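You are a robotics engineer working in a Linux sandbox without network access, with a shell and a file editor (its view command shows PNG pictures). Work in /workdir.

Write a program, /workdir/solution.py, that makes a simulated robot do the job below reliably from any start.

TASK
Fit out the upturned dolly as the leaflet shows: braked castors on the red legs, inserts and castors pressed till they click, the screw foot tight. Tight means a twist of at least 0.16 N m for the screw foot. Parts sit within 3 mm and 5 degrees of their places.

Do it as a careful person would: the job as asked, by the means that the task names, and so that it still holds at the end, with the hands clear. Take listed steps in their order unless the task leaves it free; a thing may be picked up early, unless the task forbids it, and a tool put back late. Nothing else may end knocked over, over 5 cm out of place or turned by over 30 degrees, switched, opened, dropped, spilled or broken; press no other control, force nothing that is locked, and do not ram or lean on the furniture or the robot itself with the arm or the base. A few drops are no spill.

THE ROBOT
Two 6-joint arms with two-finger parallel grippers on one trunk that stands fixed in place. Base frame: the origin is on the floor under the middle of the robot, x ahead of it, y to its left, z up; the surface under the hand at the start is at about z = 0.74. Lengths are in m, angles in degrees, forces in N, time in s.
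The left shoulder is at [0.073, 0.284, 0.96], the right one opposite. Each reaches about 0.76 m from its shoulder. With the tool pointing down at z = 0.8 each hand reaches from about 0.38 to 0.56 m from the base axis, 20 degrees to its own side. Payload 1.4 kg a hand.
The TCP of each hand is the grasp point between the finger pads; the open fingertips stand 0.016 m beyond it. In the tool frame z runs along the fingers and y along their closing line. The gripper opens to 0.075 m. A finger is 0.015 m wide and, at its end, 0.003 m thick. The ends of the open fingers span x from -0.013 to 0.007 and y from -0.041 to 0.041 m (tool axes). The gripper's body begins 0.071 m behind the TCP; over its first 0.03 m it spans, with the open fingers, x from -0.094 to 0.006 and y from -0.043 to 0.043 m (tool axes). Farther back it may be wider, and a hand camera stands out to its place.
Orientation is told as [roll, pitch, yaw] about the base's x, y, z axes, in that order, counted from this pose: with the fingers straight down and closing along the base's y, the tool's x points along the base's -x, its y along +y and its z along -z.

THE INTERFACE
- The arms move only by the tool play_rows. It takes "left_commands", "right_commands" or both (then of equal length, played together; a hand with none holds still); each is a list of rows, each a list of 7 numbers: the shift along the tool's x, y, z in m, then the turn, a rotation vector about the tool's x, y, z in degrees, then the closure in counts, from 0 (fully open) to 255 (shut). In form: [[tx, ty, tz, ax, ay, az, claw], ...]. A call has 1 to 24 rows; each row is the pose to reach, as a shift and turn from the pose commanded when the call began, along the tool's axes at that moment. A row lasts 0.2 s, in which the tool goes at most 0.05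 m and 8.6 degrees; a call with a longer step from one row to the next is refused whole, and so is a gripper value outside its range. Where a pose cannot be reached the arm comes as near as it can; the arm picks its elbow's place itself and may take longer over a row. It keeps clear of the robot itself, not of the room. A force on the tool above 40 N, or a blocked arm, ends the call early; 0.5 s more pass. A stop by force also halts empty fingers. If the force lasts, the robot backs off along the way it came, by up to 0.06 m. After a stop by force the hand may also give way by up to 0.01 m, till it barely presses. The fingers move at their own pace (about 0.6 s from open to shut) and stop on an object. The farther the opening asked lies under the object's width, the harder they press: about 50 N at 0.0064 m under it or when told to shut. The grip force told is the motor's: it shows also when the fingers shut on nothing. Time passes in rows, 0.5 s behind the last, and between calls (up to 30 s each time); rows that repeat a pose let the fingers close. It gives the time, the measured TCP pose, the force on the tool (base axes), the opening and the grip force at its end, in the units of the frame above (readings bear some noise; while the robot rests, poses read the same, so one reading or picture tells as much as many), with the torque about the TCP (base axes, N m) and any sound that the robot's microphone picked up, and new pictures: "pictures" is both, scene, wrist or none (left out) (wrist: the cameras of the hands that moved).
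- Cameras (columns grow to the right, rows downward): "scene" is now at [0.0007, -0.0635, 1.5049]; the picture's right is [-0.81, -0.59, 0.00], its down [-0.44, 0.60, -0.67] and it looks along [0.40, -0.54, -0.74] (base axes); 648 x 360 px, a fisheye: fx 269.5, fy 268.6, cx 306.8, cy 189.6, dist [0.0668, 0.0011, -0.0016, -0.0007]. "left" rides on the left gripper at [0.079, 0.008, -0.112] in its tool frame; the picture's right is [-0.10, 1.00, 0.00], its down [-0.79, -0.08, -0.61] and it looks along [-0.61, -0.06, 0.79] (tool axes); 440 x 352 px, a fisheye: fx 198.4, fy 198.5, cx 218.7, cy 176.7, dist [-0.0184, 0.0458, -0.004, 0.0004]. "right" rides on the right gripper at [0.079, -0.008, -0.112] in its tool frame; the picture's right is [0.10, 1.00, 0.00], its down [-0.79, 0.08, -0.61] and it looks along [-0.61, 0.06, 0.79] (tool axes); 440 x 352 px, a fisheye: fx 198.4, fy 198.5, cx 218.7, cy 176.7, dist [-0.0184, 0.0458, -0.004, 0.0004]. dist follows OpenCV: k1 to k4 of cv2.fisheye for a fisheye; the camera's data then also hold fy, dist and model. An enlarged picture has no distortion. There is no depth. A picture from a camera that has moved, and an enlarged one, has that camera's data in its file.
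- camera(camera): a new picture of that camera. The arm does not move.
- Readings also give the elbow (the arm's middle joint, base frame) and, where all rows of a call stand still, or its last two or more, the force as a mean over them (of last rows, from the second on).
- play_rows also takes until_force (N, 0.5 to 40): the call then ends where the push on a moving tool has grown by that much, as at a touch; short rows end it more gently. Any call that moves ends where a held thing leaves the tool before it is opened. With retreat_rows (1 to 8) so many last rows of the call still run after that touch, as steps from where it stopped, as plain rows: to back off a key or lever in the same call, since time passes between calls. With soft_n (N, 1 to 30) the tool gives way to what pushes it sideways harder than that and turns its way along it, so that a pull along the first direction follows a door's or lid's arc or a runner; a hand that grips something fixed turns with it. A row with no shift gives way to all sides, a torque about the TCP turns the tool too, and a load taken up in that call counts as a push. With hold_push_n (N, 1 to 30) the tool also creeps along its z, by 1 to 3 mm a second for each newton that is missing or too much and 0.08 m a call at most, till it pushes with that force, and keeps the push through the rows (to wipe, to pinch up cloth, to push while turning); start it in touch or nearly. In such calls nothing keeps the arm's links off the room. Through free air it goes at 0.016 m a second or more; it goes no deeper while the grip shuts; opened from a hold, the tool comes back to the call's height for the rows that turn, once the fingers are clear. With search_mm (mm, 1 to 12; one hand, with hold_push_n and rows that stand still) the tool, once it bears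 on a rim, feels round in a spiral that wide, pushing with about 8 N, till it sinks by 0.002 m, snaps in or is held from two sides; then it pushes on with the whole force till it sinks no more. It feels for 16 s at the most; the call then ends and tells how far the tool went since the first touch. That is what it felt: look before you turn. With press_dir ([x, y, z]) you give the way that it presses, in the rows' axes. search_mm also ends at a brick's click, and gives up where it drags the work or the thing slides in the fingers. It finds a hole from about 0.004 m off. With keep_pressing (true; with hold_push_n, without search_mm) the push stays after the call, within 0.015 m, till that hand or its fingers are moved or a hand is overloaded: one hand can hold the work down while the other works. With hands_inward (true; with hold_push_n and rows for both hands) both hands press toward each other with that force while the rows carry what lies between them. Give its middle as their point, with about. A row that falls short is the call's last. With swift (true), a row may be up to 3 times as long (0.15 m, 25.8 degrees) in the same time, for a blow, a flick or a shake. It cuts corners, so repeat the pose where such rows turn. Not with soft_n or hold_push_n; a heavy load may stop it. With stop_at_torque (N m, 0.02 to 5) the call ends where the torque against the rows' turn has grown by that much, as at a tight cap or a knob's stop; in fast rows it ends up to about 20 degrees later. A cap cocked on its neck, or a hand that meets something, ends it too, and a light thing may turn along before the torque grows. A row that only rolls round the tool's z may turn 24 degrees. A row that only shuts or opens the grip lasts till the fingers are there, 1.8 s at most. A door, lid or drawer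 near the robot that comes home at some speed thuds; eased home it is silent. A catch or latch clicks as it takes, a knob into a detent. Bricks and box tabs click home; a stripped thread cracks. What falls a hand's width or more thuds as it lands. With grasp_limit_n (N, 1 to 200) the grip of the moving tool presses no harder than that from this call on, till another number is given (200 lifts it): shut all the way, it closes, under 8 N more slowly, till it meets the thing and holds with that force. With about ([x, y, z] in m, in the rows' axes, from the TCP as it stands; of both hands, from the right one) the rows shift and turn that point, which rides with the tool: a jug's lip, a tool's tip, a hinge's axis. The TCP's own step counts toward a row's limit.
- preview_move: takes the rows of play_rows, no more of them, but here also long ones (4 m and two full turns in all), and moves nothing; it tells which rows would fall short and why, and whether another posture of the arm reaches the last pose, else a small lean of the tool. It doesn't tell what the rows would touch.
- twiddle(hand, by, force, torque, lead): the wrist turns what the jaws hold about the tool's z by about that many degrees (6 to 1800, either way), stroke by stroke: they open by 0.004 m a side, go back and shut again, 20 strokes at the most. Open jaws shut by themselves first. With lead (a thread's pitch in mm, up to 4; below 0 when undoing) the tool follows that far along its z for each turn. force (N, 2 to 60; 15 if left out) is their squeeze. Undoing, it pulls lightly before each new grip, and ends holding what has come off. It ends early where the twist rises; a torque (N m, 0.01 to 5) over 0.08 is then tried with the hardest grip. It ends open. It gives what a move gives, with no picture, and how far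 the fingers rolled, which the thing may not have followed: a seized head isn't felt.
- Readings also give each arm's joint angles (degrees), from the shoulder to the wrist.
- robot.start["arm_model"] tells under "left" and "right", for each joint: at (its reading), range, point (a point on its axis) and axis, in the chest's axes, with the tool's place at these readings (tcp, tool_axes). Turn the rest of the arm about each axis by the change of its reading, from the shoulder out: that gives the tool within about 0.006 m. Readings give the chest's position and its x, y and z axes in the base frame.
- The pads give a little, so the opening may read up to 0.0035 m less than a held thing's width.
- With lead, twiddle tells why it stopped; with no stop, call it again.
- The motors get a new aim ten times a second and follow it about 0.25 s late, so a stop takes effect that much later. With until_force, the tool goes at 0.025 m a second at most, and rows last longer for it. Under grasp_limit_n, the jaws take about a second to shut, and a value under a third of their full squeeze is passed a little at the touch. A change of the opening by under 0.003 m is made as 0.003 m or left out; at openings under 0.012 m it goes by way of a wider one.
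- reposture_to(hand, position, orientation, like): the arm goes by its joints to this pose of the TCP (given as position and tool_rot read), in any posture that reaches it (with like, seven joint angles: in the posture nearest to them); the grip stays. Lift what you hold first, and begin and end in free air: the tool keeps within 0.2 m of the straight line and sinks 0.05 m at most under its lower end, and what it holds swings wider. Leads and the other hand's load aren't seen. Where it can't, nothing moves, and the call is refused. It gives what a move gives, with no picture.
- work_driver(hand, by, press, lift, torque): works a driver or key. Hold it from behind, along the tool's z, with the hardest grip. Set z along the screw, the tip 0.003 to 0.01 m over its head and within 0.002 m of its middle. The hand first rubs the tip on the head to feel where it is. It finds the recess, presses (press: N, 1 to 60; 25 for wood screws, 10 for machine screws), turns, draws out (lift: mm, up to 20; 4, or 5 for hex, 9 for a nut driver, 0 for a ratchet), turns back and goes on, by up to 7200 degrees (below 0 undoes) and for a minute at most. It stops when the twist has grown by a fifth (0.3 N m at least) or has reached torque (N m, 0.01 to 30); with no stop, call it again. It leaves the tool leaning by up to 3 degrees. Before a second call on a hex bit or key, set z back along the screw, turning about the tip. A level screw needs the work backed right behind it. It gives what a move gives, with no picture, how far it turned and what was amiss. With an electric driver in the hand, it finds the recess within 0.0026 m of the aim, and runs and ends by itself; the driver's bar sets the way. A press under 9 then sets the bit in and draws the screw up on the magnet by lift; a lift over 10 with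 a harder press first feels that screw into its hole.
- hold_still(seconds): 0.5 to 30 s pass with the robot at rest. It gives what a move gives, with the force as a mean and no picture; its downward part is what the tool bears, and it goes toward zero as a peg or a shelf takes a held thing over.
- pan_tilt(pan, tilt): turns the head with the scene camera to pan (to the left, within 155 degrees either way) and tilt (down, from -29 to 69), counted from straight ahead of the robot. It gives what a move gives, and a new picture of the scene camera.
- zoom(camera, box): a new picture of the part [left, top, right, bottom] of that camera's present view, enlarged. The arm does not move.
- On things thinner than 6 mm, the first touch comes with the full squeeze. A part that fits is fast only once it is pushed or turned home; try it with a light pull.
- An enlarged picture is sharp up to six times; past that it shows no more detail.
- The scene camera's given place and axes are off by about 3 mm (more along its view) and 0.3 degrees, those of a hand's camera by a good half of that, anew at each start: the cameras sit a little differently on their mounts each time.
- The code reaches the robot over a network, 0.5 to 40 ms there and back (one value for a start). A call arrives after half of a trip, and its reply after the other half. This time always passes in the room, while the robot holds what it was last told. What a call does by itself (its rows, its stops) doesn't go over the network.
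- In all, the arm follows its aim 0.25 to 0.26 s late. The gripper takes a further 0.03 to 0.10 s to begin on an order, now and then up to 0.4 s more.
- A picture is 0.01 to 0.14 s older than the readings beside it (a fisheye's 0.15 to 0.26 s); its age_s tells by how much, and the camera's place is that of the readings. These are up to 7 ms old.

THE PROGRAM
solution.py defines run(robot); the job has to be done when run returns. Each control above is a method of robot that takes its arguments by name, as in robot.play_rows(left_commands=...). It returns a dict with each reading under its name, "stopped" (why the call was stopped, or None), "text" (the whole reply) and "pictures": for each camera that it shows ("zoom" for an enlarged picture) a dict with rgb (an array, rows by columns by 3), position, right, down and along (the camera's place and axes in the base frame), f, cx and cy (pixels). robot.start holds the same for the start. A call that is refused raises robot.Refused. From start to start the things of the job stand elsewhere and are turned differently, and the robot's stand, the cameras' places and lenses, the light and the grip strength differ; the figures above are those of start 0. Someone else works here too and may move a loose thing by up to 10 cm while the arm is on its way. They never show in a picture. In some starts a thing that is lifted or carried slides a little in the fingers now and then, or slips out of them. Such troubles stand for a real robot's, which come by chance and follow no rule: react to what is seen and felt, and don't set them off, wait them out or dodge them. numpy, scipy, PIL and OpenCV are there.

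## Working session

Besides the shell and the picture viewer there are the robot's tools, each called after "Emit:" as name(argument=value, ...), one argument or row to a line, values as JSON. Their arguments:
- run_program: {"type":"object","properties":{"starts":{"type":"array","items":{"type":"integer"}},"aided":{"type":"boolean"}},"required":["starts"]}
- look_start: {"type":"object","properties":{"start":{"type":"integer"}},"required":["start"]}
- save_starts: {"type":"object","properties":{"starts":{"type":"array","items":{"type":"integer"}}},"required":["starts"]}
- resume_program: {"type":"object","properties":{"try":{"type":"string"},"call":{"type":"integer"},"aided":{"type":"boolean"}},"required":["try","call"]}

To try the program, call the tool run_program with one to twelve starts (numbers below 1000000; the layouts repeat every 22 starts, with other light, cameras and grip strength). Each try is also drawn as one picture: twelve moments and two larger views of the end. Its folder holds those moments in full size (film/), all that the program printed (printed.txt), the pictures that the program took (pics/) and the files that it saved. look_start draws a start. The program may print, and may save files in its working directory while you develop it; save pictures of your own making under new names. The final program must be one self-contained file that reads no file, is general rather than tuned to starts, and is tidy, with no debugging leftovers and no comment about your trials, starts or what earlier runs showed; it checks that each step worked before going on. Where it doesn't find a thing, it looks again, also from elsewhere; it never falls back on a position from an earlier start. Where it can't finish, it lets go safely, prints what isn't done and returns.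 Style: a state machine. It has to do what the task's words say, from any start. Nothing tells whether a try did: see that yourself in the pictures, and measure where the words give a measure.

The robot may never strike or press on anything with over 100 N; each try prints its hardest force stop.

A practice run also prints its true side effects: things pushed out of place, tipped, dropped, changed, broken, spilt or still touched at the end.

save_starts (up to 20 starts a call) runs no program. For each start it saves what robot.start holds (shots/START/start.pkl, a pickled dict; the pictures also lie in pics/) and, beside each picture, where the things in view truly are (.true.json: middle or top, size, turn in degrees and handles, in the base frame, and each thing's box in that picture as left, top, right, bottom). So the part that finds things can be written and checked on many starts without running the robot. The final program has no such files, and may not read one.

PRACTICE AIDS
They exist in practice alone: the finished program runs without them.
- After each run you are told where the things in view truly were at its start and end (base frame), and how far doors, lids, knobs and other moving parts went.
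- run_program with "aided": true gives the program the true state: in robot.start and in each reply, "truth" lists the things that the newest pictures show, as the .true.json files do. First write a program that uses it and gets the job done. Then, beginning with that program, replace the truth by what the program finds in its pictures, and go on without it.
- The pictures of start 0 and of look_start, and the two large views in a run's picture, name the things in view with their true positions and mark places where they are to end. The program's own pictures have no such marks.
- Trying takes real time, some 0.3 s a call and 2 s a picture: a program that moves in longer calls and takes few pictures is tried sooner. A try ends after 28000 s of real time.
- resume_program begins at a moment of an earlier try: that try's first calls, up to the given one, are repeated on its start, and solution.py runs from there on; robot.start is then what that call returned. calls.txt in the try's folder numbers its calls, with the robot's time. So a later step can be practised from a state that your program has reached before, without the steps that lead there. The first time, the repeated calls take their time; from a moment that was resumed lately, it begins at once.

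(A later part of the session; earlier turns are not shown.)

Emit:
run_program(
  starts=[0,1,2,3,4,5,6,7,8,9,10,11],
)

```text
start 0: the program ran to its end; ended at 42 s after 26 calls; force stops 0; side effects: none; picture: runs/016_start0/film.png
truly, at the start (base frame, m): end buffer middle [0.256, -0.701, 0.752], turned -86.0 degrees; bumper ring middle [0.228, 0.021, 0.748], turned -99.0 degrees; end buffer middle [0.259, -0.757, 0.752], turned 106.0 degrees; bumper ring middle [0.333, 0.031, 0.748], turned -79.0 degrees; end buffer middle [0.373, -0.75, 0.752], turned -70.0 degrees; bumper ring middle [0.416, -0.018, 0.748], turned -94.0 degrees; end buffer middle [0.495, -0.718, 0.752], turned 65.0 degrees; bumper ring middle [0.557, 0.009, 0.748], turned -68.0 degrees; leg insert middle [0.306, -0.698, 0.756], turned -91.0 degrees; plain castor middle [0.24, -0.119, 0.792], turned -97.0 degrees; leg insert middle [0.223, -0.605, 0.756], turned -118.0 degrees; plain castor middle [0.424, -0.143, 0.792], turned -97.0 degrees; leg insert middle [0.359, -0.62, 0.756], turned -74.0 degrees; braked castor middle [0.301, -0.13, 0.792], turned -97.0 degrees; leg insert middle [0.309, -0.624, 0.756], turned -70.0 degrees; braked castor middle [0.486, -0.154, 0.792], turned -97.0 degrees
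truly, at the end (base frame, m): end buffer middle [0.256, -0.701, 0.752], turned -86.0 degrees; bumper ring middle [0.228, 0.021, 0.748], turned -99.0 degrees; end buffer middle [0.259, -0.757, 0.752], turned 106.0 degrees; bumper ring middle [0.333, 0.031, 0.748], turned -79.0 degrees; end buffer middle [0.373, -0.75, 0.752], turned -70.0 degrees; bumper ring middle [0.416, -0.018, 0.748], turned -94.0 degrees; end buffer middle [0.495, -0.718, 0.752], turned 65.0 degrees; bumper ring middle [0.557, 0.009, 0.748], turned -68.0 degrees; leg insert middle [0.306, -0.698, 0.756], turned -91.0 degrees; plain castor middle [0.24, -0.119, 0.792], turned -97.0 degrees; leg insert middle [0.223, -0.605, 0.756], turned -118.0 degrees; plain castor middle [0.424, -0.143, 0.792], turned -97.0 degrees; leg insert middle [0.359, -0.62, 0.756], turned -74.0 degrees; braked castor middle [0.301, -0.13, 0.792], turned -97.0 degrees; leg insert middle [0.309, -0.624, 0.756], turned -70.0 degrees; braked castor middle [0.486, -0.154, 0.792], turned -97.0 degrees

start 1: the program ran to its end; ended at 42 s after 71 calls; force stops 0; side effects: none; picture: runs/016_start1/film.png
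truly, at the start (base frame, m): end buffer middle [0.246, -0.753, 0.752], turned -110.0 degrees; bumper ring middle [0.236, -0.017, 0.748], turned -85.0 degrees; end buffer middle [0.301, -0.751, 0.752], turned 83.0 degrees; bumper ring middle [0.317, 0.023, 0.748], turned -83.0 degrees; end buffer middle [0.469, -0.767, 0.752], turned -92.0 degrees; bumper ring middle [0.424, 0.024, 0.748], turned -108.0 degrees; end buffer middle [0.475, -0.719, 0.752], turned 83.0 degrees; bumper ring middle [0.538, -0.011, 0.748], turned -83.0 degrees; leg insert middle [0.216, -0.692, 0.756], turned -112.0 degrees; plain castor middle [0.296, -0.13, 0.792], turned -87.0 degrees; leg insert middle [0.294, -0.626, 0.756], turned -125.0 degrees; plain castor middle [0.482, -0.122, 0.792], turned -87.0 degrees; leg insert middle [0.477, -0.652, 0.756], turned -99.0 degrees; braked castor middle [0.359, -0.131, 0.792], turned -87.0 degrees; leg insert middle [0.378, -0.71, 0.756], turned -59.0 degrees; braked castor middle [0.544, -0.122, 0.792], turned -87.0 degrees
truly, at the end (base frame, m): end buffer middle [0.246, -0.753, 0.752], turned -110.0 degrees; bumper ring middle [0.236, -0.017, 0.748], turned -85.0 degrees; end buffer middle [0.301, -0.751, 0.752], turned 83.0 degrees; bumper ring middle [0.317, 0.023, 0.748], turned -83.0 degrees; end buffer middle [0.469, -0.767, 0.752], turned -92.0 degrees; bumper ring middle [0.424, 0.024, 0.748], turned -108.0 degrees; end buffer middle [0.475, -0.719, 0.752], turned 83.0 degrees; bumper ring middle [0.538, -0.011, 0.748], turned -83.0 degrees; leg insert middle [0.216, -0.692, 0.756], turned -112.0 degrees; plain castor middle [0.296, -0.13, 0.792], turned -87.0 degrees; leg insert middle [0.294, -0.626, 0.756], turned -125.0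 degrees; plain castor middle [0.482, -0.122, 0.792], turned -87.0 degrees; leg insert middle [0.477, -0.652, 0.756], turned -99.0 degrees; braked castor middle [0.359, -0.131, 0.792], turned -87.0 degrees; leg insert middle [0.378, -0.71, 0.756], turned -59.0 degrees; braked castor middle [0.544, -0.122, 0.792], turned -87.0 degrees

start 2: the program ran to its end; ended at 41 s after 26 calls; force stops 0; side effects: none; picture: runs/016_start2/film.png
truly, at the start (base frame, m): end buffer middle [0.249, -0.729, 0.752], turned -96.0 degrees; bumper ring middle [0.235, 0.015, 0.748], turned -83.0 degrees; end buffer middle [0.313, -0.713, 0.752], turned 75.0 degrees; bumper ring middle [0.324, 0.003, 0.748], turned -114.0 degrees; end buffer middle [0.375, -0.769, 0.752], turned -115.0 degrees; bumper ring middle [0.424, -0.021, 0.748], turned -90.0 degrees; end buffer middle [0.545, -0.721, 0.752], turned 54.0 degrees; bumper ring middle [0.56, -0.035, 0.748], turned -94.0 degrees; leg insert middle [0.378, -0.704, 0.756], turned -80.0 degrees; plain castor middle [0.258, -0.165, 0.792], turned -83.0 degrees; leg insert middle [0.293, -0.655, 0.756], turned -108.0 degrees; plain castor middle [0.443, -0.142, 0.792], turned -83.0 degrees; leg insert middle [0.381, -0.608, 0.756], turned -67.0 degrees; braked castor middle [0.32, -0.161, 0.792], turned -83.0 degrees; leg insert middle [0.446, -0.669, 0.756], turned -81.0 degrees; braked castor middle [0.505, -0.137, 0.792], turned -83.0 degrees
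truly, at the end (base frame, m): end buffer middle [0.249, -0.729, 0.752], turned -96.0 degrees; bumper ring middle [0.235, 0.015, 0.748], turned -83.0 degrees; end buffer middle [0.313, -0.713, 0.752], turned 75.0 degrees; bumper ring middle [0.324, 0.003, 0.748], turned -114.0 degrees; end buffer middle [0.375, -0.769, 0.752], turned -115.0 degrees; bumper ring middle [0.424, -0.021, 0.748], turned -90.0 degrees; end buffer middle [0.545, -0.721, 0.752], turned 54.0 degrees; bumper ring middle [0.56, -0.035, 0.748], turned -94.0 degrees; leg insert middle [0.378, -0.704, 0.756], turned -80.0 degrees; plain castor middle [0.258, -0.165, 0.792], turned -83.0 degrees; leg insert middle [0.293, -0.655, 0.756], turned -108.0 degrees; plain castor middle [0.443, -0.142, 0.792], turned -83.0 degrees; leg insert middle [0.381, -0.608, 0.756], turned -67.0 degrees; braked castor middle [0.32, -0.161, 0.792], turned -83.0 degrees; leg insert middle [0.446, -0.669, 0.756], turned -81.0 degrees; braked castor middle [0.505, -0.137, 0.792], turned -83.0 degrees

start 3: the program ran to its end; ended at 41 s after 26 calls; force stops 0; side effects: none; picture: runs/016_start3/film.png
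truly, at the start (base frame, m): end buffer middle [0.228, -0.708, 0.752], turned -70.0 degrees; bumper ring middle [0.249, 0.014, 0.748], turned -92.0 degrees; end buffer middle [0.343, -0.787, 0.752], turned 73.0 degrees; bumper ring middle [0.333, 0.02, 0.748], turned -81.0 degrees; end buffer middle [0.345, -0.717, 0.752], turned -112.0 degrees; bumper ring middle [0.429, 0.012, 0.748], turned -92.0 degrees; end buffer middle [0.445, -0.73, 0.752], turned 116.0 degrees; bumper ring middle [0.582, -0.11, 0.748], turned -111.0 degrees; leg insert middle [0.291, -0.611, 0.756], turned -120.0 degrees; plain castor middle [0.242, -0.144, 0.792], turned -85.0 degrees; leg insert middle [0.221, -0.634, 0.756], turned -70.0 degrees; plain castor middle [0.427, -0.128, 0.792], turned -85.0 degrees; leg insert middle [0.354, -0.653, 0.756], turned -111.0 degrees; braked castor middle [0.304, -0.142, 0.792], turned -85.0 degrees; leg insert middle [0.483, -0.656, 0.756], turned -80.0 degrees; braked castor middle [0.489, -0.126, 0.792], turned -85.0 degrees
truly, at the end (base frame, m): end buffer middle [0.228, -0.708, 0.752], turned -70.0 degrees; bumper ring middle [0.249, 0.014, 0.748], turned -92.0 degrees; end buffer middle [0.343, -0.787, 0.752], turned 73.0 degrees; bumper ring middle [0.333, 0.02, 0.748], turned -81.0 degrees; end buffer middle [0.345, -0.717, 0.752], turned -112.0 degrees; bumper ring middle [0.429, 0.012, 0.748], turned -92.0 degrees; end buffer middle [0.445, -0.73, 0.752], turned 116.0 degrees; bumper ring middle [0.582, -0.11, 0.748], turned -111.0 degrees; leg insert middle [0.291, -0.611, 0.756], turned -120.0 degrees; plain castor middle [0.242, -0.144, 0.792], turned -85.0 degrees; leg insert middle [0.221, -0.634, 0.756], turned -70.0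 degrees; plain castor middle [0.427, -0.128, 0.792], turned -85.0 degrees; leg insert middle [0.354, -0.653, 0.756], turned -111.0 degrees; braked castor middle [0.304, -0.142, 0.792], turned -85.0 degrees; leg insert middle [0.483, -0.656, 0.756], turned -80.0 degrees; braked castor middle [0.489, -0.126, 0.792], turned -85.0 degrees

start 4: the program ran to its end; ended at 41 s after 26 calls; force stops 0; side effects: none; picture: runs/016_start4/film.png
truly, at the start (base frame, m): end buffer middle [0.25, -0.715, 0.752], turned -95.0 degrees; bumper ring middle [0.229, 0.023, 0.748], turned -85.0 degrees; end buffer middle [0.408, -0.789, 0.752], turned 74.0 degrees; bumper ring middle [0.32, 0.013, 0.748], turned -113.0 degrees; end buffer middle [0.345, -0.767, 0.752], turned -113.0 degrees; bumper ring middle [0.411, -0.032, 0.748], turned -95.0 degrees; end buffer middle [0.475, -0.659, 0.752], turned 88.0 degrees; bumper ring middle [0.552, -0.055, 0.748], turned -118.0 degrees; leg insert middle [0.223, -0.653, 0.756], turned -119.0 degrees; plain castor middle [0.229, -0.182, 0.792], turned -87.0 degrees; leg insert middle [0.232, -0.535, 0.756], turned -117.0 degrees; plain castor middle [0.415, -0.172, 0.792], turned -87.0 degrees; leg insert middle [0.333, -0.59, 0.756], turned -76.0 degrees; braked castor middle [0.291, -0.182, 0.792], turned -87.0 degrees; leg insert middle [0.5, -0.59, 0.756], turned -116.0 degrees; braked castor middle [0.477, -0.172, 0.792], turned -87.0 degrees
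truly, at the end (base frame, m): end buffer middle [0.25, -0.715, 0.752], turned -95.0 degrees; bumper ring middle [0.229, 0.023, 0.748], turned -85.0 degrees; end buffer middle [0.408, -0.789, 0.752], turned 74.0 degrees; bumper ring middle [0.32, 0.013, 0.748], turned -113.0 degrees; end buffer middle [0.345, -0.767, 0.752], turned -113.0 degrees; bumper ring middle [0.411, -0.032, 0.748], turned -95.0 degrees; end buffer middle [0.475, -0.659, 0.752], turned 88.0 degrees; bumper ring middle [0.552, -0.055, 0.748], turned -118.0 degrees; leg insert middle [0.223, -0.653, 0.756], turned -119.0 degrees; plain castor middle [0.229, -0.182, 0.792], turned -87.0 degrees; leg insert middle [0.232, -0.535, 0.756], turned -117.0 degrees; plain castor middle [0.415, -0.172, 0.792], turned -87.0 degrees; leg insert middle [0.333, -0.59, 0.756], turned -76.0 degrees; braked castor middle [0.291, -0.182, 0.792], turned -87.0 degrees; leg insert middle [0.5, -0.59, 0.756], turned -116.0 degrees; braked castor middle [0.477, -0.172, 0.792], turned -87.0 degrees

start 5: the program ran to its end; ended at 41 s after 26 calls; force stops 0; side effects: none; picture: runs/016_start5/film.png
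truly, at the start (base frame, m): end buffer middle [0.256, -0.72, 0.752], turned -103.0 degrees; bumper ring middle [0.24, -0.007, 0.748], turned -119.0 degrees; end buffer middle [0.314, -0.75, 0.752], turned 94.0 degrees; bumper ring middle [0.343, -0.022, 0.748], turned -95.0 degrees; end buffer middle [0.361, -0.702, 0.752], turned -104.0 degrees; bumper ring middle [0.428, -0.052, 0.748], turned -88.0 degrees; end buffer middle [0.423, -0.715, 0.752], turned 70.0 degrees; bumper ring middle [0.581, -0.067, 0.748], turned -73.0 degrees; leg insert middle [0.246, -0.63, 0.756], turned -71.0 degrees; plain castor middle [0.241, -0.152, 0.792], turned -93.0 degrees; leg insert middle [0.334, -0.608, 0.756], turned -79.0 degrees; plain castor middle [0.427, -0.161, 0.792], turned -93.0 degrees; leg insert middle [0.436, -0.604, 0.756], turned -107.0 degrees; braked castor middle [0.303, -0.158, 0.792], turned -93.0 degrees; leg insert middle [0.54, -0.569, 0.756], turned -54.0 degrees; braked castor middle [0.488, -0.167, 0.792], turned -93.0 degrees
truly, at the end (base frame, m): end buffer middle [0.256, -0.72, 0.752], turned -103.0 degrees; bumper ring middle [0.24, -0.007, 0.748], turned -119.0 degrees; end buffer middle [0.314, -0.75, 0.752], turned 94.0 degrees; bumper ring middle [0.343, -0.022, 0.748], turned -95.0 degrees; end buffer middle [0.361, -0.702, 0.752], turned -104.0 degrees; bumper ring middle [0.428, -0.052, 0.748], turned -88.0 degrees; end buffer middle [0.423, -0.715, 0.752], turned 70.0 degrees; bumper ring middle [0.581, -0.067, 0.748], turned -73.0 degrees; leg insert middle [0.246, -0.63, 0.756], turned -71.0 degrees; plain castor middle [0.241, -0.152, 0.792], turned -93.0 degrees; leg insert middle [0.334, -0.608, 0.756], turned -79.0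 degrees; plain castor middle [0.427, -0.161, 0.792], turned -93.0 degrees; leg insert middle [0.436, -0.604, 0.756], turned -107.0 degrees; braked castor middle [0.303, -0.158, 0.792], turned -93.0 degrees; leg insert middle [0.54, -0.569, 0.756], turned -54.0 degrees; braked castor middle [0.488, -0.167, 0.792], turned -93.0 degrees

start 6: the program ran to its end; ended at 42 s after 26 calls; force stops 0; side effects: none; picture: runs/016_start6/film.png
truly, at the start (base frame, m): end buffer middle [0.256, -0.77, 0.752], turned -109.0 degrees; bumper ring middle [0.226, 0.01, 0.748], turned -99.0 degrees; end buffer middle [0.308, -0.774, 0.752], turned 74.0 degrees; bumper ring middle [0.323, 0.032, 0.748], turned -65.0 degrees; end buffer middle [0.369, -0.721, 0.752], turned -105.0 degrees; bumper ring middle [0.418, 0.027, 0.748], turned -63.0 degrees; end buffer middle [0.423, -0.727, 0.752], turned 50.0 degrees; bumper ring middle [0.61, -0.057, 0.748], turned -107.0 degrees; leg insert middle [0.221, -0.522, 0.756], turned -125.0 degrees; plain castor middle [0.23, -0.168, 0.792], turned -80.0 degrees; leg insert middle [0.324, -0.583, 0.756], turned -99.0 degrees; plain castor middle [0.413, -0.136, 0.792], turned -80.0 degrees; leg insert middle [0.441, -0.607, 0.756], turned -115.0 degrees; braked castor middle [0.292, -0.16, 0.792], turned -80.0 degrees; leg insert middle [0.499, -0.616, 0.756], turned -81.0 degrees; braked castor middle [0.475, -0.129, 0.792], turned -80.0 degrees
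truly, at the end (base frame, m): end buffer middle [0.256, -0.77, 0.752], turned -109.0 degrees; bumper ring middle [0.226, 0.01, 0.748], turned -99.0 degrees; end buffer middle [0.308, -0.774, 0.752], turned 74.0 degrees; bumper ring middle [0.323, 0.032, 0.748], turned -65.0 degrees; end buffer middle [0.369, -0.721, 0.752], turned -105.0 degrees; bumper ring middle [0.418, 0.027, 0.748], turned -63.0 degrees; end buffer middle [0.423, -0.727, 0.752], turned 50.0 degrees; bumper ring middle [0.61, -0.057, 0.748], turned -107.0 degrees; leg insert middle [0.221, -0.522, 0.756], turned -125.0 degrees; plain castor middle [0.23, -0.168, 0.792], turned -80.0 degrees; leg insert middle [0.324, -0.583, 0.756], turned -99.0 degrees; plain castor middle [0.413, -0.136, 0.792], turned -80.0 degrees; leg insert middle [0.441, -0.607, 0.756], turned -115.0 degrees; braked castor middle [0.292, -0.16, 0.792], turned -80.0 degrees; leg insert middle [0.499, -0.616, 0.756], turned -81.0 degrees; braked castor middle [0.475, -0.129, 0.792], turned -80.0 degrees

start 7: the program ran to its end; ended at 42 s after 26 calls; force stops 0; side effects: none; picture: runs/016_start7/film.png
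truly, at the start (base frame, m): end buffer middle [0.218, -0.724, 0.752], turned -90.0 degrees; bumper ring middle [0.233, -0.031, 0.748], turned -104.0 degrees; end buffer middle [0.301, -0.732, 0.752], turned 82.0 degrees; bumper ring middle [0.314, 0.003, 0.748], turned -99.0 degrees; end buffer middle [0.48, -0.686, 0.752], turned -124.0 degrees; bumper ring middle [0.402, 0.018, 0.748], turned -85.0 degrees; end buffer middle [0.419, -0.704, 0.752], turned 51.0 degrees; bumper ring middle [0.531, 0.026, 0.748], turned -63.0 degrees; leg insert middle [0.368, -0.597, 0.756], turned -103.0 degrees; plain castor middle [0.34, -0.125, 0.792], turned -88.0 degrees; leg insert middle [0.266, -0.683, 0.756], turned -86.0 degrees; plain castor middle [0.526, -0.118, 0.792], turned -88.0 degrees; leg insert middle [0.274, -0.602, 0.756], turned -72.0 degrees; braked castor middle [0.402, -0.125, 0.792], turned -88.0 degrees; leg insert middle [0.531, -0.667, 0.756], turned -80.0 degrees; braked castor middle [0.588, -0.119, 0.792], turned -88.0 degrees
truly, at the end (base frame, m): end buffer middle [0.218, -0.724, 0.752], turned -90.0 degrees; bumper ring middle [0.233, -0.031, 0.748], turned -104.0 degrees; end buffer middle [0.301, -0.732, 0.752], turned 82.0 degrees; bumper ring middle [0.314, 0.003, 0.748], turned -99.0 degrees; end buffer middle [0.48, -0.686, 0.752], turned -124.0 degrees; bumper ring middle [0.402, 0.018, 0.748], turned -85.0 degrees; end buffer middle [0.419, -0.704, 0.752], turned 51.0 degrees; bumper ring middle [0.531, 0.026, 0.748], turned -63.0 degrees; leg insert middle [0.368, -0.597, 0.756], turned -103.0 degrees; plain castor middle [0.34, -0.125, 0.792], turned -88.0 degrees; leg insert middle [0.266, -0.683, 0.756], turned -86.0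 degrees; plain castor middle [0.526, -0.118, 0.792], turned -88.0 degrees; leg insert middle [0.274, -0.602, 0.756], turned -72.0 degrees; braked castor middle [0.402, -0.125, 0.792], turned -88.0 degrees; leg insert middle [0.531, -0.667, 0.756], turned -80.0 degrees; braked castor middle [0.588, -0.119, 0.792], turned -88.0 degrees

start 8: the program ran to its end; ended at 41 s after 26 calls; force stops 0; side effects: none; picture: runs/016_start8/film.png
truly, at the start (base frame, m): end buffer middle [0.241, -0.734, 0.752], turned -64.0 degrees; bumper ring middle [0.243, -0.022, 0.748], turned -100.0 degrees; end buffer middle [0.304, -0.719, 0.752], turned 110.0 degrees; bumper ring middle [0.332, 0.013, 0.748], turned -90.0 degrees; end buffer middle [0.319, -0.774, 0.752], turned -79.0 degrees; bumper ring middle [0.405, 0.027, 0.748], turned -92.0 degrees; end buffer middle [0.41, -0.718, 0.752], turned 90.0 degrees; bumper ring middle [0.513, -0.029, 0.748], turned -100.0 degrees; leg insert middle [0.272, -0.579, 0.756], turned -92.0 degrees; plain castor middle [0.251, -0.13, 0.792], turned -90.0 degrees; leg insert middle [0.313, -0.638, 0.756], turned -84.0 degrees; plain castor middle [0.437, -0.13, 0.792], turned -90.0 degrees; leg insert middle [0.407, -0.611, 0.756], turned -74.0 degrees; braked castor middle [0.313, -0.133, 0.792], turned -90.0 degrees; leg insert middle [0.408, -0.656, 0.756], turned -90.0 degrees; braked castor middle [0.499, -0.134, 0.792], turned -90.0 degrees
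truly, at the end (base frame, m): end buffer middle [0.241, -0.734, 0.752], turned -64.0 degrees; bumper ring middle [0.243, -0.022, 0.748], turned -100.0 degrees; end buffer middle [0.304, -0.719, 0.752], turned 110.0 degrees; bumper ring middle [0.332, 0.013, 0.748], turned -90.0 degrees; end buffer middle [0.319, -0.774, 0.752], turned -79.0 degrees; bumper ring middle [0.405, 0.027, 0.748], turned -92.0 degrees; end buffer middle [0.41, -0.718, 0.752], turned 90.0 degrees; bumper ring middle [0.513, -0.029, 0.748], turned -100.0 degrees; leg insert middle [0.272, -0.579, 0.756], turned -92.0 degrees; plain castor middle [0.251, -0.13, 0.792], turned -90.0 degrees; leg insert middle [0.313, -0.638, 0.756], turned -84.0 degrees; plain castor middle [0.437, -0.13, 0.792], turned -90.0 degrees; leg insert middle [0.407, -0.611, 0.756], turned -74.0 degrees; braked castor middle [0.313, -0.133, 0.792], turned -90.0 degrees; leg insert middle [0.408, -0.656, 0.756], turned -90.0 degrees; braked castor middle [0.499, -0.134, 0.792], turned -90.0 degrees

start 9: the program ran to its end; ended at 43 s after 26 calls; force stops 0; side effects: none; picture: runs/016_start9/film.png
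truly, at the start (base frame, m): end buffer middle [0.228, -0.737, 0.752], turned -95.0 degrees; bumper ring middle [0.223, 0.016, 0.748], turned -100.0 degrees; end buffer middle [0.395, -0.79, 0.752], turned 63.0 degrees; bumper ring middle [0.343, -0.003, 0.748], turned -83.0 degrees; end buffer middle [0.269, -0.607, 0.752], turned -93.0 degrees; bumper ring middle [0.42, -0.021, 0.748], turned -88.0 degrees; end buffer middle [0.307, -0.748, 0.752], turned 71.0 degrees; bumper ring middle [0.629, -0.051, 0.748], turned -72.0 degrees; leg insert middle [0.202, -0.632, 0.756], turned -103.0 degrees; plain castor middle [0.224, -0.16, 0.792], turned -86.0 degrees; leg insert middle [0.251, -0.67, 0.756], turned -93.0 degrees; plain castor middle [0.41, -0.146, 0.792], turned -86.0 degrees; leg insert middle [0.454, -0.602, 0.756], turned -73.0 degrees; braked castor middle [0.287, -0.159, 0.792], turned -86.0 degrees; leg insert middle [0.376, -0.685, 0.756], turned -60.0 degrees; braked castor middle [0.472, -0.144, 0.792], turned -86.0 degrees
truly, at the end (base frame, m): end buffer middle [0.228, -0.737, 0.752], turned -95.0 degrees; bumper ring middle [0.223, 0.016, 0.748], turned -100.0 degrees; end buffer middle [0.395, -0.79, 0.752], turned 63.0 degrees; bumper ring middle [0.343, -0.003, 0.748], turned -83.0 degrees; end buffer middle [0.269, -0.607, 0.752], turned -93.0 degrees; bumper ring middle [0.42, -0.021, 0.748], turned -88.0 degrees; end buffer middle [0.307, -0.748, 0.752], turned 71.0 degrees; bumper ring middle [0.629, -0.051, 0.748], turned -72.0 degrees; leg insert middle [0.202, -0.632, 0.756], turned -103.0 degrees; plain castor middle [0.224, -0.16, 0.792], turned -86.0 degrees; leg insert middle [0.251, -0.67, 0.756], turned -93.0 degrees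; plain castor middle [0.41, -0.146, 0.792], turned -86.0 degrees; leg insert middle [0.454, -0.602, 0.756], turned -73.0 degrees; braked castor middle [0.287, -0.159, 0.792], turned -86.0 degrees; leg insert middle [0.376, -0.685, 0.756], turned -60.0 degrees; braked castor middle [0.472, -0.144, 0.792], turned -86.0 degrees

start 10: the program ran to its end; ended at 41 s after 26 calls; force stops 0; side effects: none; picture: runs/016_start10/film.png
truly, at the start (base frame, m): end buffer middle [0.215, -0.722, 0.752], turned -72.0 degrees; bumper ring middle [0.228, -0.022, 0.748], turned -108.0 degrees; end buffer middle [0.258, -0.773, 0.752], turned 101.0 degrees; bumper ring middle [0.315, -0.008, 0.748], turned -86.0 degrees; end buffer middle [0.317, -0.724, 0.752], turned -77.0 degrees; bumper ring middle [0.423, 0.005, 0.748], turned -84.0 degrees; end buffer middle [0.527, -0.724, 0.752], turned 59.0 degrees; bumper ring middle [0.608, -0.077, 0.748], turned -120.0 degrees; leg insert middle [0.354, -0.578, 0.756], turned -90.0 degrees; plain castor middle [0.237, -0.13, 0.792], turned -97.0 degrees; leg insert middle [0.216, -0.67, 0.756], turned -128.0 degrees; plain castor middle [0.421, -0.153, 0.792], turned -97.0 degrees; leg insert middle [0.301, -0.655, 0.756], turned -96.0 degrees; braked castor middle [0.298, -0.141, 0.792], turned -97.0 degrees; leg insert middle [0.378, -0.67, 0.756], turned -55.0 degrees; braked castor middle [0.482, -0.164, 0.792], turned -97.0 degrees
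truly, at the end (base frame, m): end buffer middle [0.215, -0.722, 0.752], turned -72.0 degrees; bumper ring middle [0.228, -0.022, 0.748], turned -108.0 degrees; end buffer middle [0.258, -0.773, 0.752], turned 101.0 degrees; bumper ring middle [0.315, -0.008, 0.748], turned -86.0 degrees; end buffer middle [0.317, -0.724, 0.752], turned -77.0 degrees; bumper ring middle [0.423, 0.005, 0.748], turned -84.0 degrees; end buffer middle [0.527, -0.724, 0.752], turned 59.0 degrees; bumper ring middle [0.608, -0.077, 0.748], turned -120.0 degrees; leg insert middle [0.354, -0.578, 0.756], turned -90.0 degrees; plain castor middle [0.237, -0.13, 0.792], turned -97.0 degrees; leg insert middle [0.216, -0.67, 0.756], turned -128.0 degrees; plain castor middle [0.421, -0.153, 0.792], turned -97.0 degrees; leg insert middle [0.301, -0.655, 0.756], turned -96.0 degrees; braked castor middle [0.298, -0.141, 0.792], turned -97.0 degrees; leg insert middle [0.378, -0.67, 0.756], turned -55.0 degrees; braked castor middle [0.482, -0.164, 0.792], turned -97.0 degrees

start 11: the program ran to its end; ended at 41 s after 26 calls; force stops 0; side effects: none; picture: runs/016_start11/film.png
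truly, at the start (base frame, m): end buffer middle [0.215, -0.707, 0.752], turned -77.0 degrees; bumper ring middle [0.24, -0.07, 0.748], turned -87.0 degrees; end buffer middle [0.27, -0.757, 0.752], turned 115.0 degrees; bumper ring middle [0.321, -0.027, 0.748], turned -113.0 degrees; end buffer middle [0.368, -0.707, 0.752], turned -72.0 degrees; bumper ring middle [0.413, 0.013, 0.748], turned -94.0 degrees; end buffer middle [0.494, -0.719, 0.752], turned 55.0 degrees; bumper ring middle [0.554, -0.03, 0.748], turned -49.0 degrees; leg insert middle [0.217, -0.639, 0.756], turned -100.0 degrees; plain castor middle [0.253, -0.18, 0.792], turned -90.0 degrees; leg insert middle [0.345, -0.611, 0.756], turned -87.0 degrees; plain castor middle [0.439, -0.179, 0.792], turned -90.0 degrees; leg insert middle [0.414, -0.605, 0.756], turned -103.0 degrees; braked castor middle [0.315, -0.183, 0.792], turned -90.0 degrees; leg insert middle [0.499, -0.617, 0.756], turned -57.0 degrees; braked castor middle [0.501, -0.182, 0.792], turned -90.0 degrees
truly, at the end (base frame, m): end buffer middle [0.215, -0.707, 0.752], turned -77.0 degrees; bumper ring middle [0.24, -0.07, 0.748], turned -87.0 degrees; end buffer middle [0.27, -0.757, 0.752], turned 115.0 degrees; bumper ring middle [0.321, -0.027, 0.748], turned -113.0 degrees; end buffer middle [0.368, -0.707, 0.752], turned -72.0 degrees; bumper ring middle [0.413, 0.013, 0.748], turned -94.0 degrees; end buffer middle [0.494, -0.719, 0.752], turned 55.0 degrees; bumper ring middle [0.554, -0.03, 0.748], turned -49.0 degrees; leg insert middle [0.217, -0.639, 0.756], turned -100.0 degrees; plain castor middle [0.253, -0.18, 0.792], turned -90.0 degrees; leg insert middle [0.345, -0.611, 0.756], turned -87.0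 degrees; plain castor middle [0.439, -0.179, 0.792], turned -90.0 degrees; leg insert middle [0.414, -0.605, 0.756], turned -103.0 degrees; braked castor middle [0.315, -0.183, 0.792], turned -90.0 degrees; leg insert middle [0.499, -0.617, 0.756], turned -57.0 degrees; braked castor middle [0.501, -0.182, 0.792], turned -90.0 degrees
```

```bash
cd /workdir; cat runs/016_start1/probe.txt | head -50; cat dev/util.py dev/dv.py dev/m1.py dev/m4.py dev/m6.py dev/m7.py; ls runs/016_start0
```

```text
0 -0.42 0.76 22 (row 17: the arm would meet the robot's body; shor
0 -0.42 0.83 22 (row 17: the arm would meet the robot's body; shor
0 -0.3 0.76 21 (row 13: the arm would meet the robot's body; shor
0 -0.3 0.83 22 (row 11: the arm would meet the robot's body; shor
0 -0.3 0.9 22 (row 12: the arm would meet the robot's body; shor
0 -0.15 0.76 22 (row 17: the arm would meet the robot's body; shor
0 -0.15 0.83 22 (row 17: the arm would meet the robot's body; shor
0 0 0.76 22 (row 17: the arm would meet the robot's body; shor
0 0 0.83 22 (row 17: the arm would meet the robot's body; shor
-90 -0.42 0.76 22 (row 11: the arm would meet the robot's body; shor
-90 -0.42 0.83 22 (row 12: the arm would meet the robot's body; shor
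-90 -0.42 0.9 22 (row 22: the arm would meet the robot's body; shor
-90 -0.3 0.76 18 (row 11: the arm would meet the robot's body; shor
-90 -0.3 0.83 22 (row 12: the arm would meet the robot's body; shor
-90 -0.3 0.9 22 (row 15: the arm would meet the robot's body; shor
90 -0.42 0.76 12 (row 11: the arm would meet the robot's body; shor
90 -0.42 0.83 12 (row 12: the arm would meet the robot's body; shor
90 -0.3 0.76 18 (row 11: the arm would meet the robot's body; shor
90 -0.3 0.83 22 (row 12: the arm would meet the robot's body; shor
90 -0.3 0.9 22 (row 15: the arm would meet the robot's body; shor
90 -0.15 0.76 22 (row 11: the arm would meet the robot's body; shor
90 -0.15 0.83 22 (row 12: the arm would meet the robot's body; shor
90 0 0.76 22 (row 11: the arm would meet the robot's body; shor
90 0 0.83 22 (row 12: the arm would meet the robot's body; shor
import json, numpy as np, cv2
from PIL import Image
from scipy.spatial.transform import Rotation as Rot
np.set_printoptions(precision=4, suppress=True, linewidth=170)
def load(path):
    path=path.replace('.png','').replace('.json','')
    d=json.load(open(path+'.json'))
    for k in ('position','right','down','along','dist'):
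        if k in d: d[k]=np.array(d[k])
    d['rgb']=np.array(Image.open(path+'.png').convert('RGB'))
    return d
def camR(p): 
    R=np.stack([p['right'],p['down'],p['along']],1); u,s,v=np.linalg.svd(R); return u@v
def ray(p,uv):
    uv=np.atleast_2d(np.array(uv,float))
    x=(uv[:,0]-p['cx'])/p['f']; y=(uv[:,1]-p['cy'])/p.get('fy',p['f'])
    if 'dist' in p:
        td=np.hypot(x,y); th=td.copy(); k=p['dist']
        for _ in range(10):
            t2=th*th; th=td/(1+t2*(k[0]+t2*(k[1]+t2*(k[2]+t2*k[3]))))
        s=np.sin(th)/np.maximum(td,1e-9); d=np.stack([x*s,y*s,np.cos(th)],1)
    else:
        d=np.stack([x,y,np.ones_like(x)],1); d/=np.linalg.norm(d,axis=1,keepdims=True)
    return d@camR(p).T
def onz(p,uv,z):
    d=ray(p,uv); return p['position']+d*((z-p['position'][2])/d[:,2])[:,None]
def proj(p,X):
    c=(np.atleast_2d(X)-p['position'])@camR(p)
    if 'dist' in p:
        r=np.hypot(c[:,0],c[:,1]); th=np.arctan2(r,c[:,2]); k=p['dist']; t2=th*th
        s=th*(1+t2*(k[0]+t2*(k[1]+t2*(k[2]+t2*k[3]))))/np.maximum(r,1e-9)
    else: s=1/c[:,2]
    return np.stack([p['cx']+p['f']*c[:,0]*s,p['cy']+p.get('fy',p['f'])*c[:,1]*s],1)
def montage(ims,cols,out='/tmp/a.png',size=None,labels=None):
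    ims=[np.array(Image.open(i).convert('RGB')) if isinstance(i,str) else i for i in ims]
    if size: ims=[cv2.resize(i,(size,int(i.shape[0]*size/i.shape[1])),interpolation=cv2.INTER_AREA if size<i.shape[1] else cv2.INTER_CUBIC) for i in ims]
    h=max(i.shape[0] for i in ims); w=max(i.shape[1] for i in ims); rows=(len(ims)+cols-1)//cols
    W=np.zeros((rows*h,cols*w,3),np.uint8)
    for k,i in enumerate(ims):
        i=i.copy()
        if labels: cv2.putText(i,str(labels[k]),(4,16),0,0.5,(255,255,0),1,cv2.LINE_AA)
        W[(k//cols)*h:(k//cols)*h+i.shape[0],(k%cols)*w:(k%cols)*w+i.shape[1]]=i
    Image.fromarray(W).save(out)
def plot(series,out='/tmp/a.png',cols=3,size=400):
    """series: list of (title,[(x,y,colour),...],(x0,x1,y0,y1))"""
    ims=[]
    for title,sets,(x0,x1,y0,y1) in series:
        im=np.full((size,size,3),255,np.uint8); f=lambda x,y:(int((x-x0)/(x1-x0)*size),int((y1-y)/(y1-y0)*size))
        sx=10**np.floor(np.log10((x1-x0)/2.5)); sy=10**np.floor(np.log10((y1-y0)/2.5))
        for g in np.arange(np.ceil(x0/sx),x1/sx)*sx: cv2.line(im,f(g,y0),f(g,y1),(0,0,0) if abs(g)<1e-9 else (220,220,220))
        for g in np.arange(np.ceil(y0/sy),y1/sy)*sy: cv2.line(im,f(x0,g),f(x1,g),(0,0,0) if abs(g)<1e-9 else (220,220,220))
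        for xs,ys,c in sets:
            for x,y in zip(xs,ys):
                if np.isfinite(x+y): cv2.circle(im,f(x,y),2,c,-1)
        cv2.putText(im,f'{title} grid {sx:g},{sy:g}',(4,14),0,.45,(0,0,0),1,cv2.LINE_AA); cv2.rectangle(im,(0,0),(size-1,size-1),(0,0,0)); ims.append(im)
    montage(ims,cols,out)
import sys,glob,pickle,time
from util import *
for f in sorted(glob.glob('/workdir/src/[a-y]_*.py')):
    exec(compile(open(f).read(),f,'exec'),globals())
def overlay(view,items,blockers=(),scale=2,gamma=0.6,crop=None):
    im=(255*(view.rgb/255.)**gamma).astype(np.uint8)
    im=cv2.resize(im,None,fx=scale,fy=scale,interpolation=cv2.INTER_CUBIC)
    for shape,T in items:
        pts,pix,nrm,keys=shape.outline(T,view,blockers)
        if not len(pts): continue
        off,st=find_edges(view,pix,nrm,keys,3)
        for u,o,s in zip(pix,off,st):
            c=(0,255,0) if s>.3 and abs(o)<1 else (255,255,0) if s>.3 else (255,0,255)
            cv2.circle(im,tuple(np.int32(((u+.5)*scale-.5)*16)),16,c,-1,cv2.LINE_AA,4)
    if crop: im=im[int(crop[1]*scale):int(crop[3]*scale),int(crop[0]*scale):int(crop[2]*scale)]
    return im
from scipy.spatial import cKDTree
def fit_dims(build,P,free,obs,reaches=(3,2,1.5,1,.7,.7),verbose=True,sig=5):
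    """obs: list of dict(views,T,prior,blockers). Joint fit of dims and poses"""
    P=dict(P)
    for reach in reaches:
        s=build(P); alt=[build({**P,k:P[k]+0.05}) for k in free]
        H=np.eye(len(free))/sig**2; g=np.zeros(len(free)); n=0; ne=0
        for o in obs:
            f=fit_shape(s,o.get('T0',o['T']),o['views'],o['prior'],(reach,),o['blockers'],start=o['T']); o['T']=f.T; o['fit']=f
            Js=[];rs=[];ws=[]
            for v in o['views']:
                pts,pix,nrm,keys=s.outline(f.T,v,o['blockers'])
                if len(pts)<5: continue
                off,st,sl,sc=edge_system(s,f.T,v,o['blockers'],reach)
                cols=[]
                for a in alt:
                    p2,x2,n2,k2=a.outline(f.T,v,o['blockers'])
                    d,i=cKDTree(np.c_[p2,n2*.002]).query(np.c_[pts,nrm*.002])
                    c=dot(x2[i]-pix,nrm)/0.05; c[np.abs(c)>3*sc]=0; cols.append(c)
                noise=np.hypot(.3,.12*sc); width=np.maximum(.4*reach*sc,2*noise)
                Js.append(np.c_[sl,np.array(cols).T]); rs.append(off); ws.append(st/(1+(off/width)**2)**2/(8*noise**2))
            if not Js: continue
            J=np.vstack(Js); r=np.concatenate(rs); w=np.concatenate(ws)
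            A=J.T@(J*w[:,None]); b=J.T@(w*r); A[:6,:6]+=o['prior']; b[:6]+=o['prior']@to_step(inverse(f.T)@o.get('T0',f.T))
            K=np.linalg.solve(A[:6,:6],A[:6,6:]); H+=A[6:,6:]-A[6:,:6]@K; g+=b[6:]-K.T@b[:6]; n+=f.found; ne+=f.found/max(f.share,1e-6)
        d=np.linalg.solve(H,g)
        for k,x in zip(free,d): P[k]+=x
        if verbose: print(reach,'share %.2f'%(n/max(ne,1)),' '.join('%s=%.2f'%(k,P[k]) for k in free))
    print('sd',' '.join('%s=%.2f'%(k,x) for k,x in zip(free,np.sqrt(np.diag(np.linalg.inv(H))))))
    return P
def gripper0(T,w,grow=2*MM):
    out=[]
    for s in(-1,1):
        lv=[(16,-8,3),(-12,-34,8),(-60,-94,29),(-74,-94,29)]
        for a,b in ((0,2),(1,4)):
            out.append(Solid([(x*MM,s*(w/2+y*MM),z*MM) for z,x0,t in lv[a:b] for x in(x0,7.5) for y in(0,t)],grow=grow).moved(T))
    out.append(Solid(np.array(list(itertools.product((-94,7),(-48,48),(-98,-60))))*MM,grow=grow).moved(T))
    out.append(Solid(prism([(-.22,.031,.031),(-.09,.031,.031)])+(-.044,0,0),grow=grow).moved(T))
    return out
def readT(r,side='right'):
    return pose(r[side+'_position'],Rotation.from_euler('xyz',r[side+'_tool_rot'],degrees=True).as_matrix()@np.diag([-1.,1,-1]))
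from dv import *
P0=dict(L=160,ly=90,lx=122,H=65,cx=75,cw=12.5,ch=25,cz=12.5,br=10.5,bh=55,bi=5,S=12.5,r=3,wi=10.5,lS=12.5,lr=2.3)
def dolly(P,spacing=3*MM):
    g={k:v*MM for k,v in P.items()}; s=Shape(spacing); S=g['S']; r=g['r']
    for sy in(-1,1):
        T=shift(0,sy*g['ly'],S)@turn(Y,90)
        s.body(T,[(-g['L'],S,r),(g['L'],S,r)],'blue',ends=(False,False))
        for sx in(-1,1):
            M=shift(sx*g['L'],sy*g['ly'],S)@turn(Y,90*sx)
            s.mouth(M,g['wi'],0.8*MM,'light','light')
            p,n,t=section(S,r,spacing); s.edge(M,p,t,n,Z,0,None,'blue')
            s.edge(M,p[n@(M[:3,:3].T@Z)>.9],t[n@(M[:3,:3].T@Z)>.9],n[n@(M[:3,:3].T@Z)>.9],Z,0,'blue')
            T=shift(sx*g['lx'],sy*g['ly'],0); c='red' if sx>0 else 'blue'
            s.body(T,[(2*S,g['lS'],g['lr']),(g['H'],g['lS'],g['lr'])],c,ends=(False,True))
            s.mouth(T@shift(z=g['H']),g['wi'],0.8*MM,'light','light')
    for x in(-1,0,1):
        T=shift(x*g['cx'],0,g['cz'])@turn(X,90); h=(g['cw'],g['ch']/2)
        s.body(T,[(-g['ly']+S+3*MM,h,r),(g['ly']-S-3*MM,h,r)],'blue',ends=(False,False))
    s.body(np.eye(4),[(2*S,g['br'],g['br']),(g['bh'],g['br'],g['br'])],'light',ends=(False,True))
    s.mouth(shift(z=g['bh']),g['bi'],g['bi'],'light','light')
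    return s
if __name__=='__main__':
    D=pickle.load(open('/workdir/runs/006_start1/cal.pkl','rb'))
    v=View(D['scene'][0][1]); s=dolly(P0)
    T=shift(.375,-.393,.74)@turn(Z,-90)
    t=time.time()
    f=fit_shape(s,T,[v],belief([20,20,1],[.3,.3,10]),(8,5,3,2,1,1)); print(to_step(f.T),f.share,f.found,f.error,time.time()-t)
    montage([overlay(v,[(s,f.T)],scale=2,crop=(50,80,600,560))],1)
from dv import *
I=np.eye(4)
def mm(rows): return [tuple(np.array(x)*MM for x in r) for r in rows]
def rnd(rows): return [(z*MM,r*MM,r*MM) for z,r in rows]
def castor(P,braked=False,sp=1.5*MM):
    s=Shape(sp); p=P
    s.body(I,rnd([(-22,4),(-20,5),(0,5)]),'steel',ends=(True,False))
    s.body(I,rnd([(0,p['pr']),(p['ph'],p['pr']),(p['ph']+p['pc'],p['pr']-p['pd'])]),'steel',creases={1:'steel',2:'steel'})
    W=shift(p['wx']*MM,0,p['wz']*MM)@turn(X,90)
    s.body(W,rnd([(-p['ww'],p['R']-p['cr']),(-p['tw'],p['R']),(p['tw'],p['R']),(p['ww'],p['R']-p['cr'])]),'grey')
    for k in (0,180):
        s.body(W@turn(X,k),rnd([(p['ww']-1,p['hr']),(p['hw'],p['hr'])]),'light',ends=(False,True),creases={1:'light'})
    poly=np.array([(p['a'],p['az']),(p['b'],p['az']),(p['wx']+p['c'],p['cz']),(p['wx']+p['d'],p['dz']),(p['wx']-p['d'],p['dz']),(p['wx']-p['c'],p['cz'])])*MM
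    for y in (p['fo'],-p['fi']):
        s.plate(shift(0,y*MM,0)@turn(X,90),poly,(p['fo']-p['fi'])*MM,'steel')
    if braked:
        s.body(shift(p['bx']*MM,0,p['bz']*MM)@turn(Y,90-p['ba']),mm([(-p['bl'],(p['bt'],p['bw']),1),(0,(p['bt'],p['bw']),1)]),'red',ends=(False,True))
    return s
PC=dict(pr=18,ph=5,pc=2,pd=2.5,wx=14,wz=42,R=25,ww=10,tw=6.5,cr=3,hr=15,hw=10.8,a=-16,b=14,az=7,c=9,cz=42,d=5,dz=49,fo=13.5,fi=11.5,bx=45.5,bz=16,ba=10,bl=28,bt=2,bw=11)
V=pickle.load(open('/workdir/runs/015_start1/v.pkl','rb'))
def obs(name,T,prior):
    return [dict(views=[View(x['zoom'],x['camera'])],T=T,T0=T,prior=prior,blockers=gripper0(x['tool'],.075)) for x in V if x['name']==name]

def joint(build,P,free,groups,rounds=2,reaches=(2,1.5,1,.7),sig=3):
    for r in range(rounds):
        O=[o for g in groups for o in g]
        P=fit_dims(build,P,free,O,reaches,verbose=False,sig=sig)
        for g in groups:
            d=np.mean([to_step(inverse(o['T0'])@o['T']) for o in g],0); d[2:5]=0
            for o in g: o['T0']=o['T0']@to_pose(d)
    for o in O: print((to_step(inverse(o['T0'])@o['T'])*np.r_[[1e3]*3,[1/DEG]*3]).round(2),round(o['fit'].share,2),o['T0'][:3,3],round(heading(o['T0']),1))
    print({k:round(float(v),2) for k,v in P.items()})
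    return P
if __name__=='__main__':
    T=shift(.296,-.13,.77)@turn(Z,-86)@shift(-.0105,.0015); T2=shift(.359,-.131,.77)@turn(Z,-86)@shift(-.014,.0015)
    A,B=obs('castor',T,belief(.6,[.2,.2,.5])),obs('braked',T2,belief(.6,[.2,.2,.5]))
    P=joint(castor,PC,'pr ph pc pd wx wz ww tw cr hr hw a b az c d dz fo fi'.split(),[A,B],rounds=3)
    P=joint(lambda P:castor(P,True),P,'bx bz ba bt bw'.split(),[B])
    ims=[overlay(o['views'][0],[(castor(P,any(o is b for b in B)),o['T'])],o['blockers'],scale=2,gamma=.7,crop=(80,90,350,390)) for o in A+B]
    montage([ims[i] for i in (0,1,4,5,6,7)],3)
from m4 import *
def insert(P,sp=1*MM):
    s=Shape(sp); p=P
    s.body(I,mm([(-32+p['hh'],p['pw']-p['cw'],p['pr']),(-32+p['hh']+p['cl'],p['pw'],p['pr']),(0,p['pw'],p['pr'])]),'white',ends=(True,False))
    s.body(I,mm([(0,p['w'],p['r']),(p['hh']-p['tc'],p['w'],p['r']),(p['hh'],p['w']-p['tc'],p['r'])]),'white',hole=rnd([(-1,6.5),(13,6.5)]))
    s.mouth(shift(z=(p['hh']-p['hd'])*MM),p['hr']*MM,p['hr']*MM,'light','light',flare=1)
    return s
def buffer(P,sp=1*MM):
    s=Shape(sp); p=P
    s.body(I,mm([(-p['pl'],p['pw']-p['cw'],p['pr']),(-p['pl']+p['cl'],p['pw'],p['pr']),(0,p['pw'],p['pr'])]),'black',ends=(True,False))
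    s.body(I,mm([(0,p['w'],p['r']),(p['hh']-p['tl'],p['w'],p['r']),(p['hh'],p['w']-p['tw'],p['r'])]),'black')
    return s
def ring(P,sp=1.5*MM):
    s=Shape(sp); p=P; R=p['R']
    s.body(I,rnd([(0,R-p['d']),(p['c'],R),(16-p['c'],R),(16,R-p['d'])]),'yellow',hole=mm([(-1,p['h']+.7,1),(17,p['h']+.7,1)]),creases={2:'light'})
    s.mouth(shift(z=(16-p['hd'])*MM),p['h']*MM,p['hr']*MM,'yellow','light',flare=1)
    s.mouth(shift(z=p['hd']*MM)@turn(X,180),p['h']*MM,p['hr']*MM,'yellow','light',flare=1)
    return s
def foot(P,sp=1.5*MM):
    s=Shape(sp); p=P
    s.body(I,rnd([(-18,4),(-16,5),(0,5)]),'steel',ends=(True,False))
    s.body(I,rnd([(0,p['nr']),(p['nh'],p['nr'])]),'steel',creases={1:'light'})
    s.body(I,rnd([(p['nh'],p['sr']),(p['k0'],p['sr'])]),'steel',ends=(False,False))
    s.body(I,rnd([(p['k0'],p['R']),(p['k1']-p['kc'],p['R']),(p['k1'],p['R']-p['kc'])]),'black')
    return s
if __name__=='__main__':
  ims=[]
  for build,P,free,name,T in (
    (insert,dict(hh=12,w=12.5,pw=10.3,cw=1.2,cl=2.5,pr=1,r=1.5,tc=.7,hd=1.5,hr=5.2),'hh w pw cw cl r tc hd hr','insert',shift(.294,-.626,.76)@turn(Z,-125)),
    (buffer,dict(hh=14,pl=16,w=12.5,pw=10.3,cw=1.5,cl=3,pr=1,r=1.5,tl=2,tw=2),'hh pl w pw cw cl pr r tl tw','buffer',shift(.301,-.751,.7525)@turn(Z,83)@turn(Y,-90)@shift(z=.001)),
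    (ring,dict(R=28,c=2.5,d=2.5,h=13,hd=1.5,hr=2),'c d h hd hr','ring',shift(.317,.023,.74)@turn(Z,-83)),
    (foot,dict(nr=8.5,nh=6,sr=5,k0=50,k1=68,kc=1.5,R=20.2),'nr nh sr k0 k1 kc R','foot',shift(.4205,-.115,.77))):
    O=obs(name,T,belief(1,[.2,.2,.5] if name!='buffer' else [.5,.2,.2]))
    for o in O: o['T']=slide_to_match(build(P),T,o['views'][0],o['blockers'],30)
    P=joint(build,P,free.split(),[O],sig=1.5,reaches=(2,1.5,1,.7,.5)) if name!='buffer' else fit_dims(build,P,free.split(),O,(2,1.5,1,.7,.5,.5),sig=1.5)
    ims+=[overlay(o['views'][0],[(build(P),o['T'])],o['blockers'],scale=1.2,gamma=.6,crop=(50,80,390,420)) for o in O][:3]
  montage(ims,4)
from m6 import *
import m1
PI=dict(hh=11,w=12.5,pw=10.3,cw=1.2,cl=2,pr=1,r=1.9,tc=1,hd=1.7,hr=5.7)
PB=dict(hh=16,pl=14,w=12.45,pw=10.4,cw=1.8,cl=4,pr=2,r=1.5,tl=2.5,tw=2.6)
PR=dict(R=28,c=3,d=3,h=13.15,hd=1.6,hr=2.2)
PC.update(ph=10,pc=2,pd=2,wx=14.3,wz=42,ww=9,tw=6,cr=3,hr=15.2,hw=9.3,a=-16,b=17,az=11,c=9.5,d=5,dz=49.2,fo=13,fi=11.3,bx=45.5,bz=17,ba=13,bw=10.5)
if __name__=='__main__':
  U=np.r_[[1e3]*3,[1/DEG]*3]
  M={'insert':(insert(PI),shift(.2945,-.6262,.761)@turn(Z,-125)),'buffer':(buffer(PB),shift(.301,-.751,.7525)@turn(Z,83)@turn(Y,-90)@shift(z=-.001)),'ring':(ring(PR),shift(.317,.023,.74)@turn(Z,-82.6)),'castor':(castor(PC),shift(.2971,-.1205,.77)@turn(Z,-87.2))}
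  DS=m1.dolly({**m1.P0,'r':3.5})
  for x in V:
    if x['name'] not in M: continue
    s,T=M[x['name']]; bl=gripper0(x['tool'],.075); out=[]
    for k in('zoom','raw'):
        v=View(x[k],x['camera']); f=fit_shape(s,T,[v],belief(4,.3),(3,2,1,.7),bl,start=slide_to_match(s,T,v,bl,30 if k=='zoom' else 6))
        out.append((x['tool'][:3,:3].T@(f.T[:3,3]-T[:3,3])*1e3).round(1))
    g=shift(.371,-.39,.74)@turn(Z,-90.2); f=fit_shape(DS,g,[v],belief(3,.5),(4,3,1.5,1),bl)
    print(x['name'],*out,'dolly',f.found,round(f.share,2),(to_step(inverse(x['tool'])@f.T@inverse(g)@x['tool'])*U).round(2),np.abs(View(x['zoom']).camera-View(x['raw']).camera).max().round(5))
calls.txt
film
film.png
pics
printed.txt
s.pkl
solution.py
```

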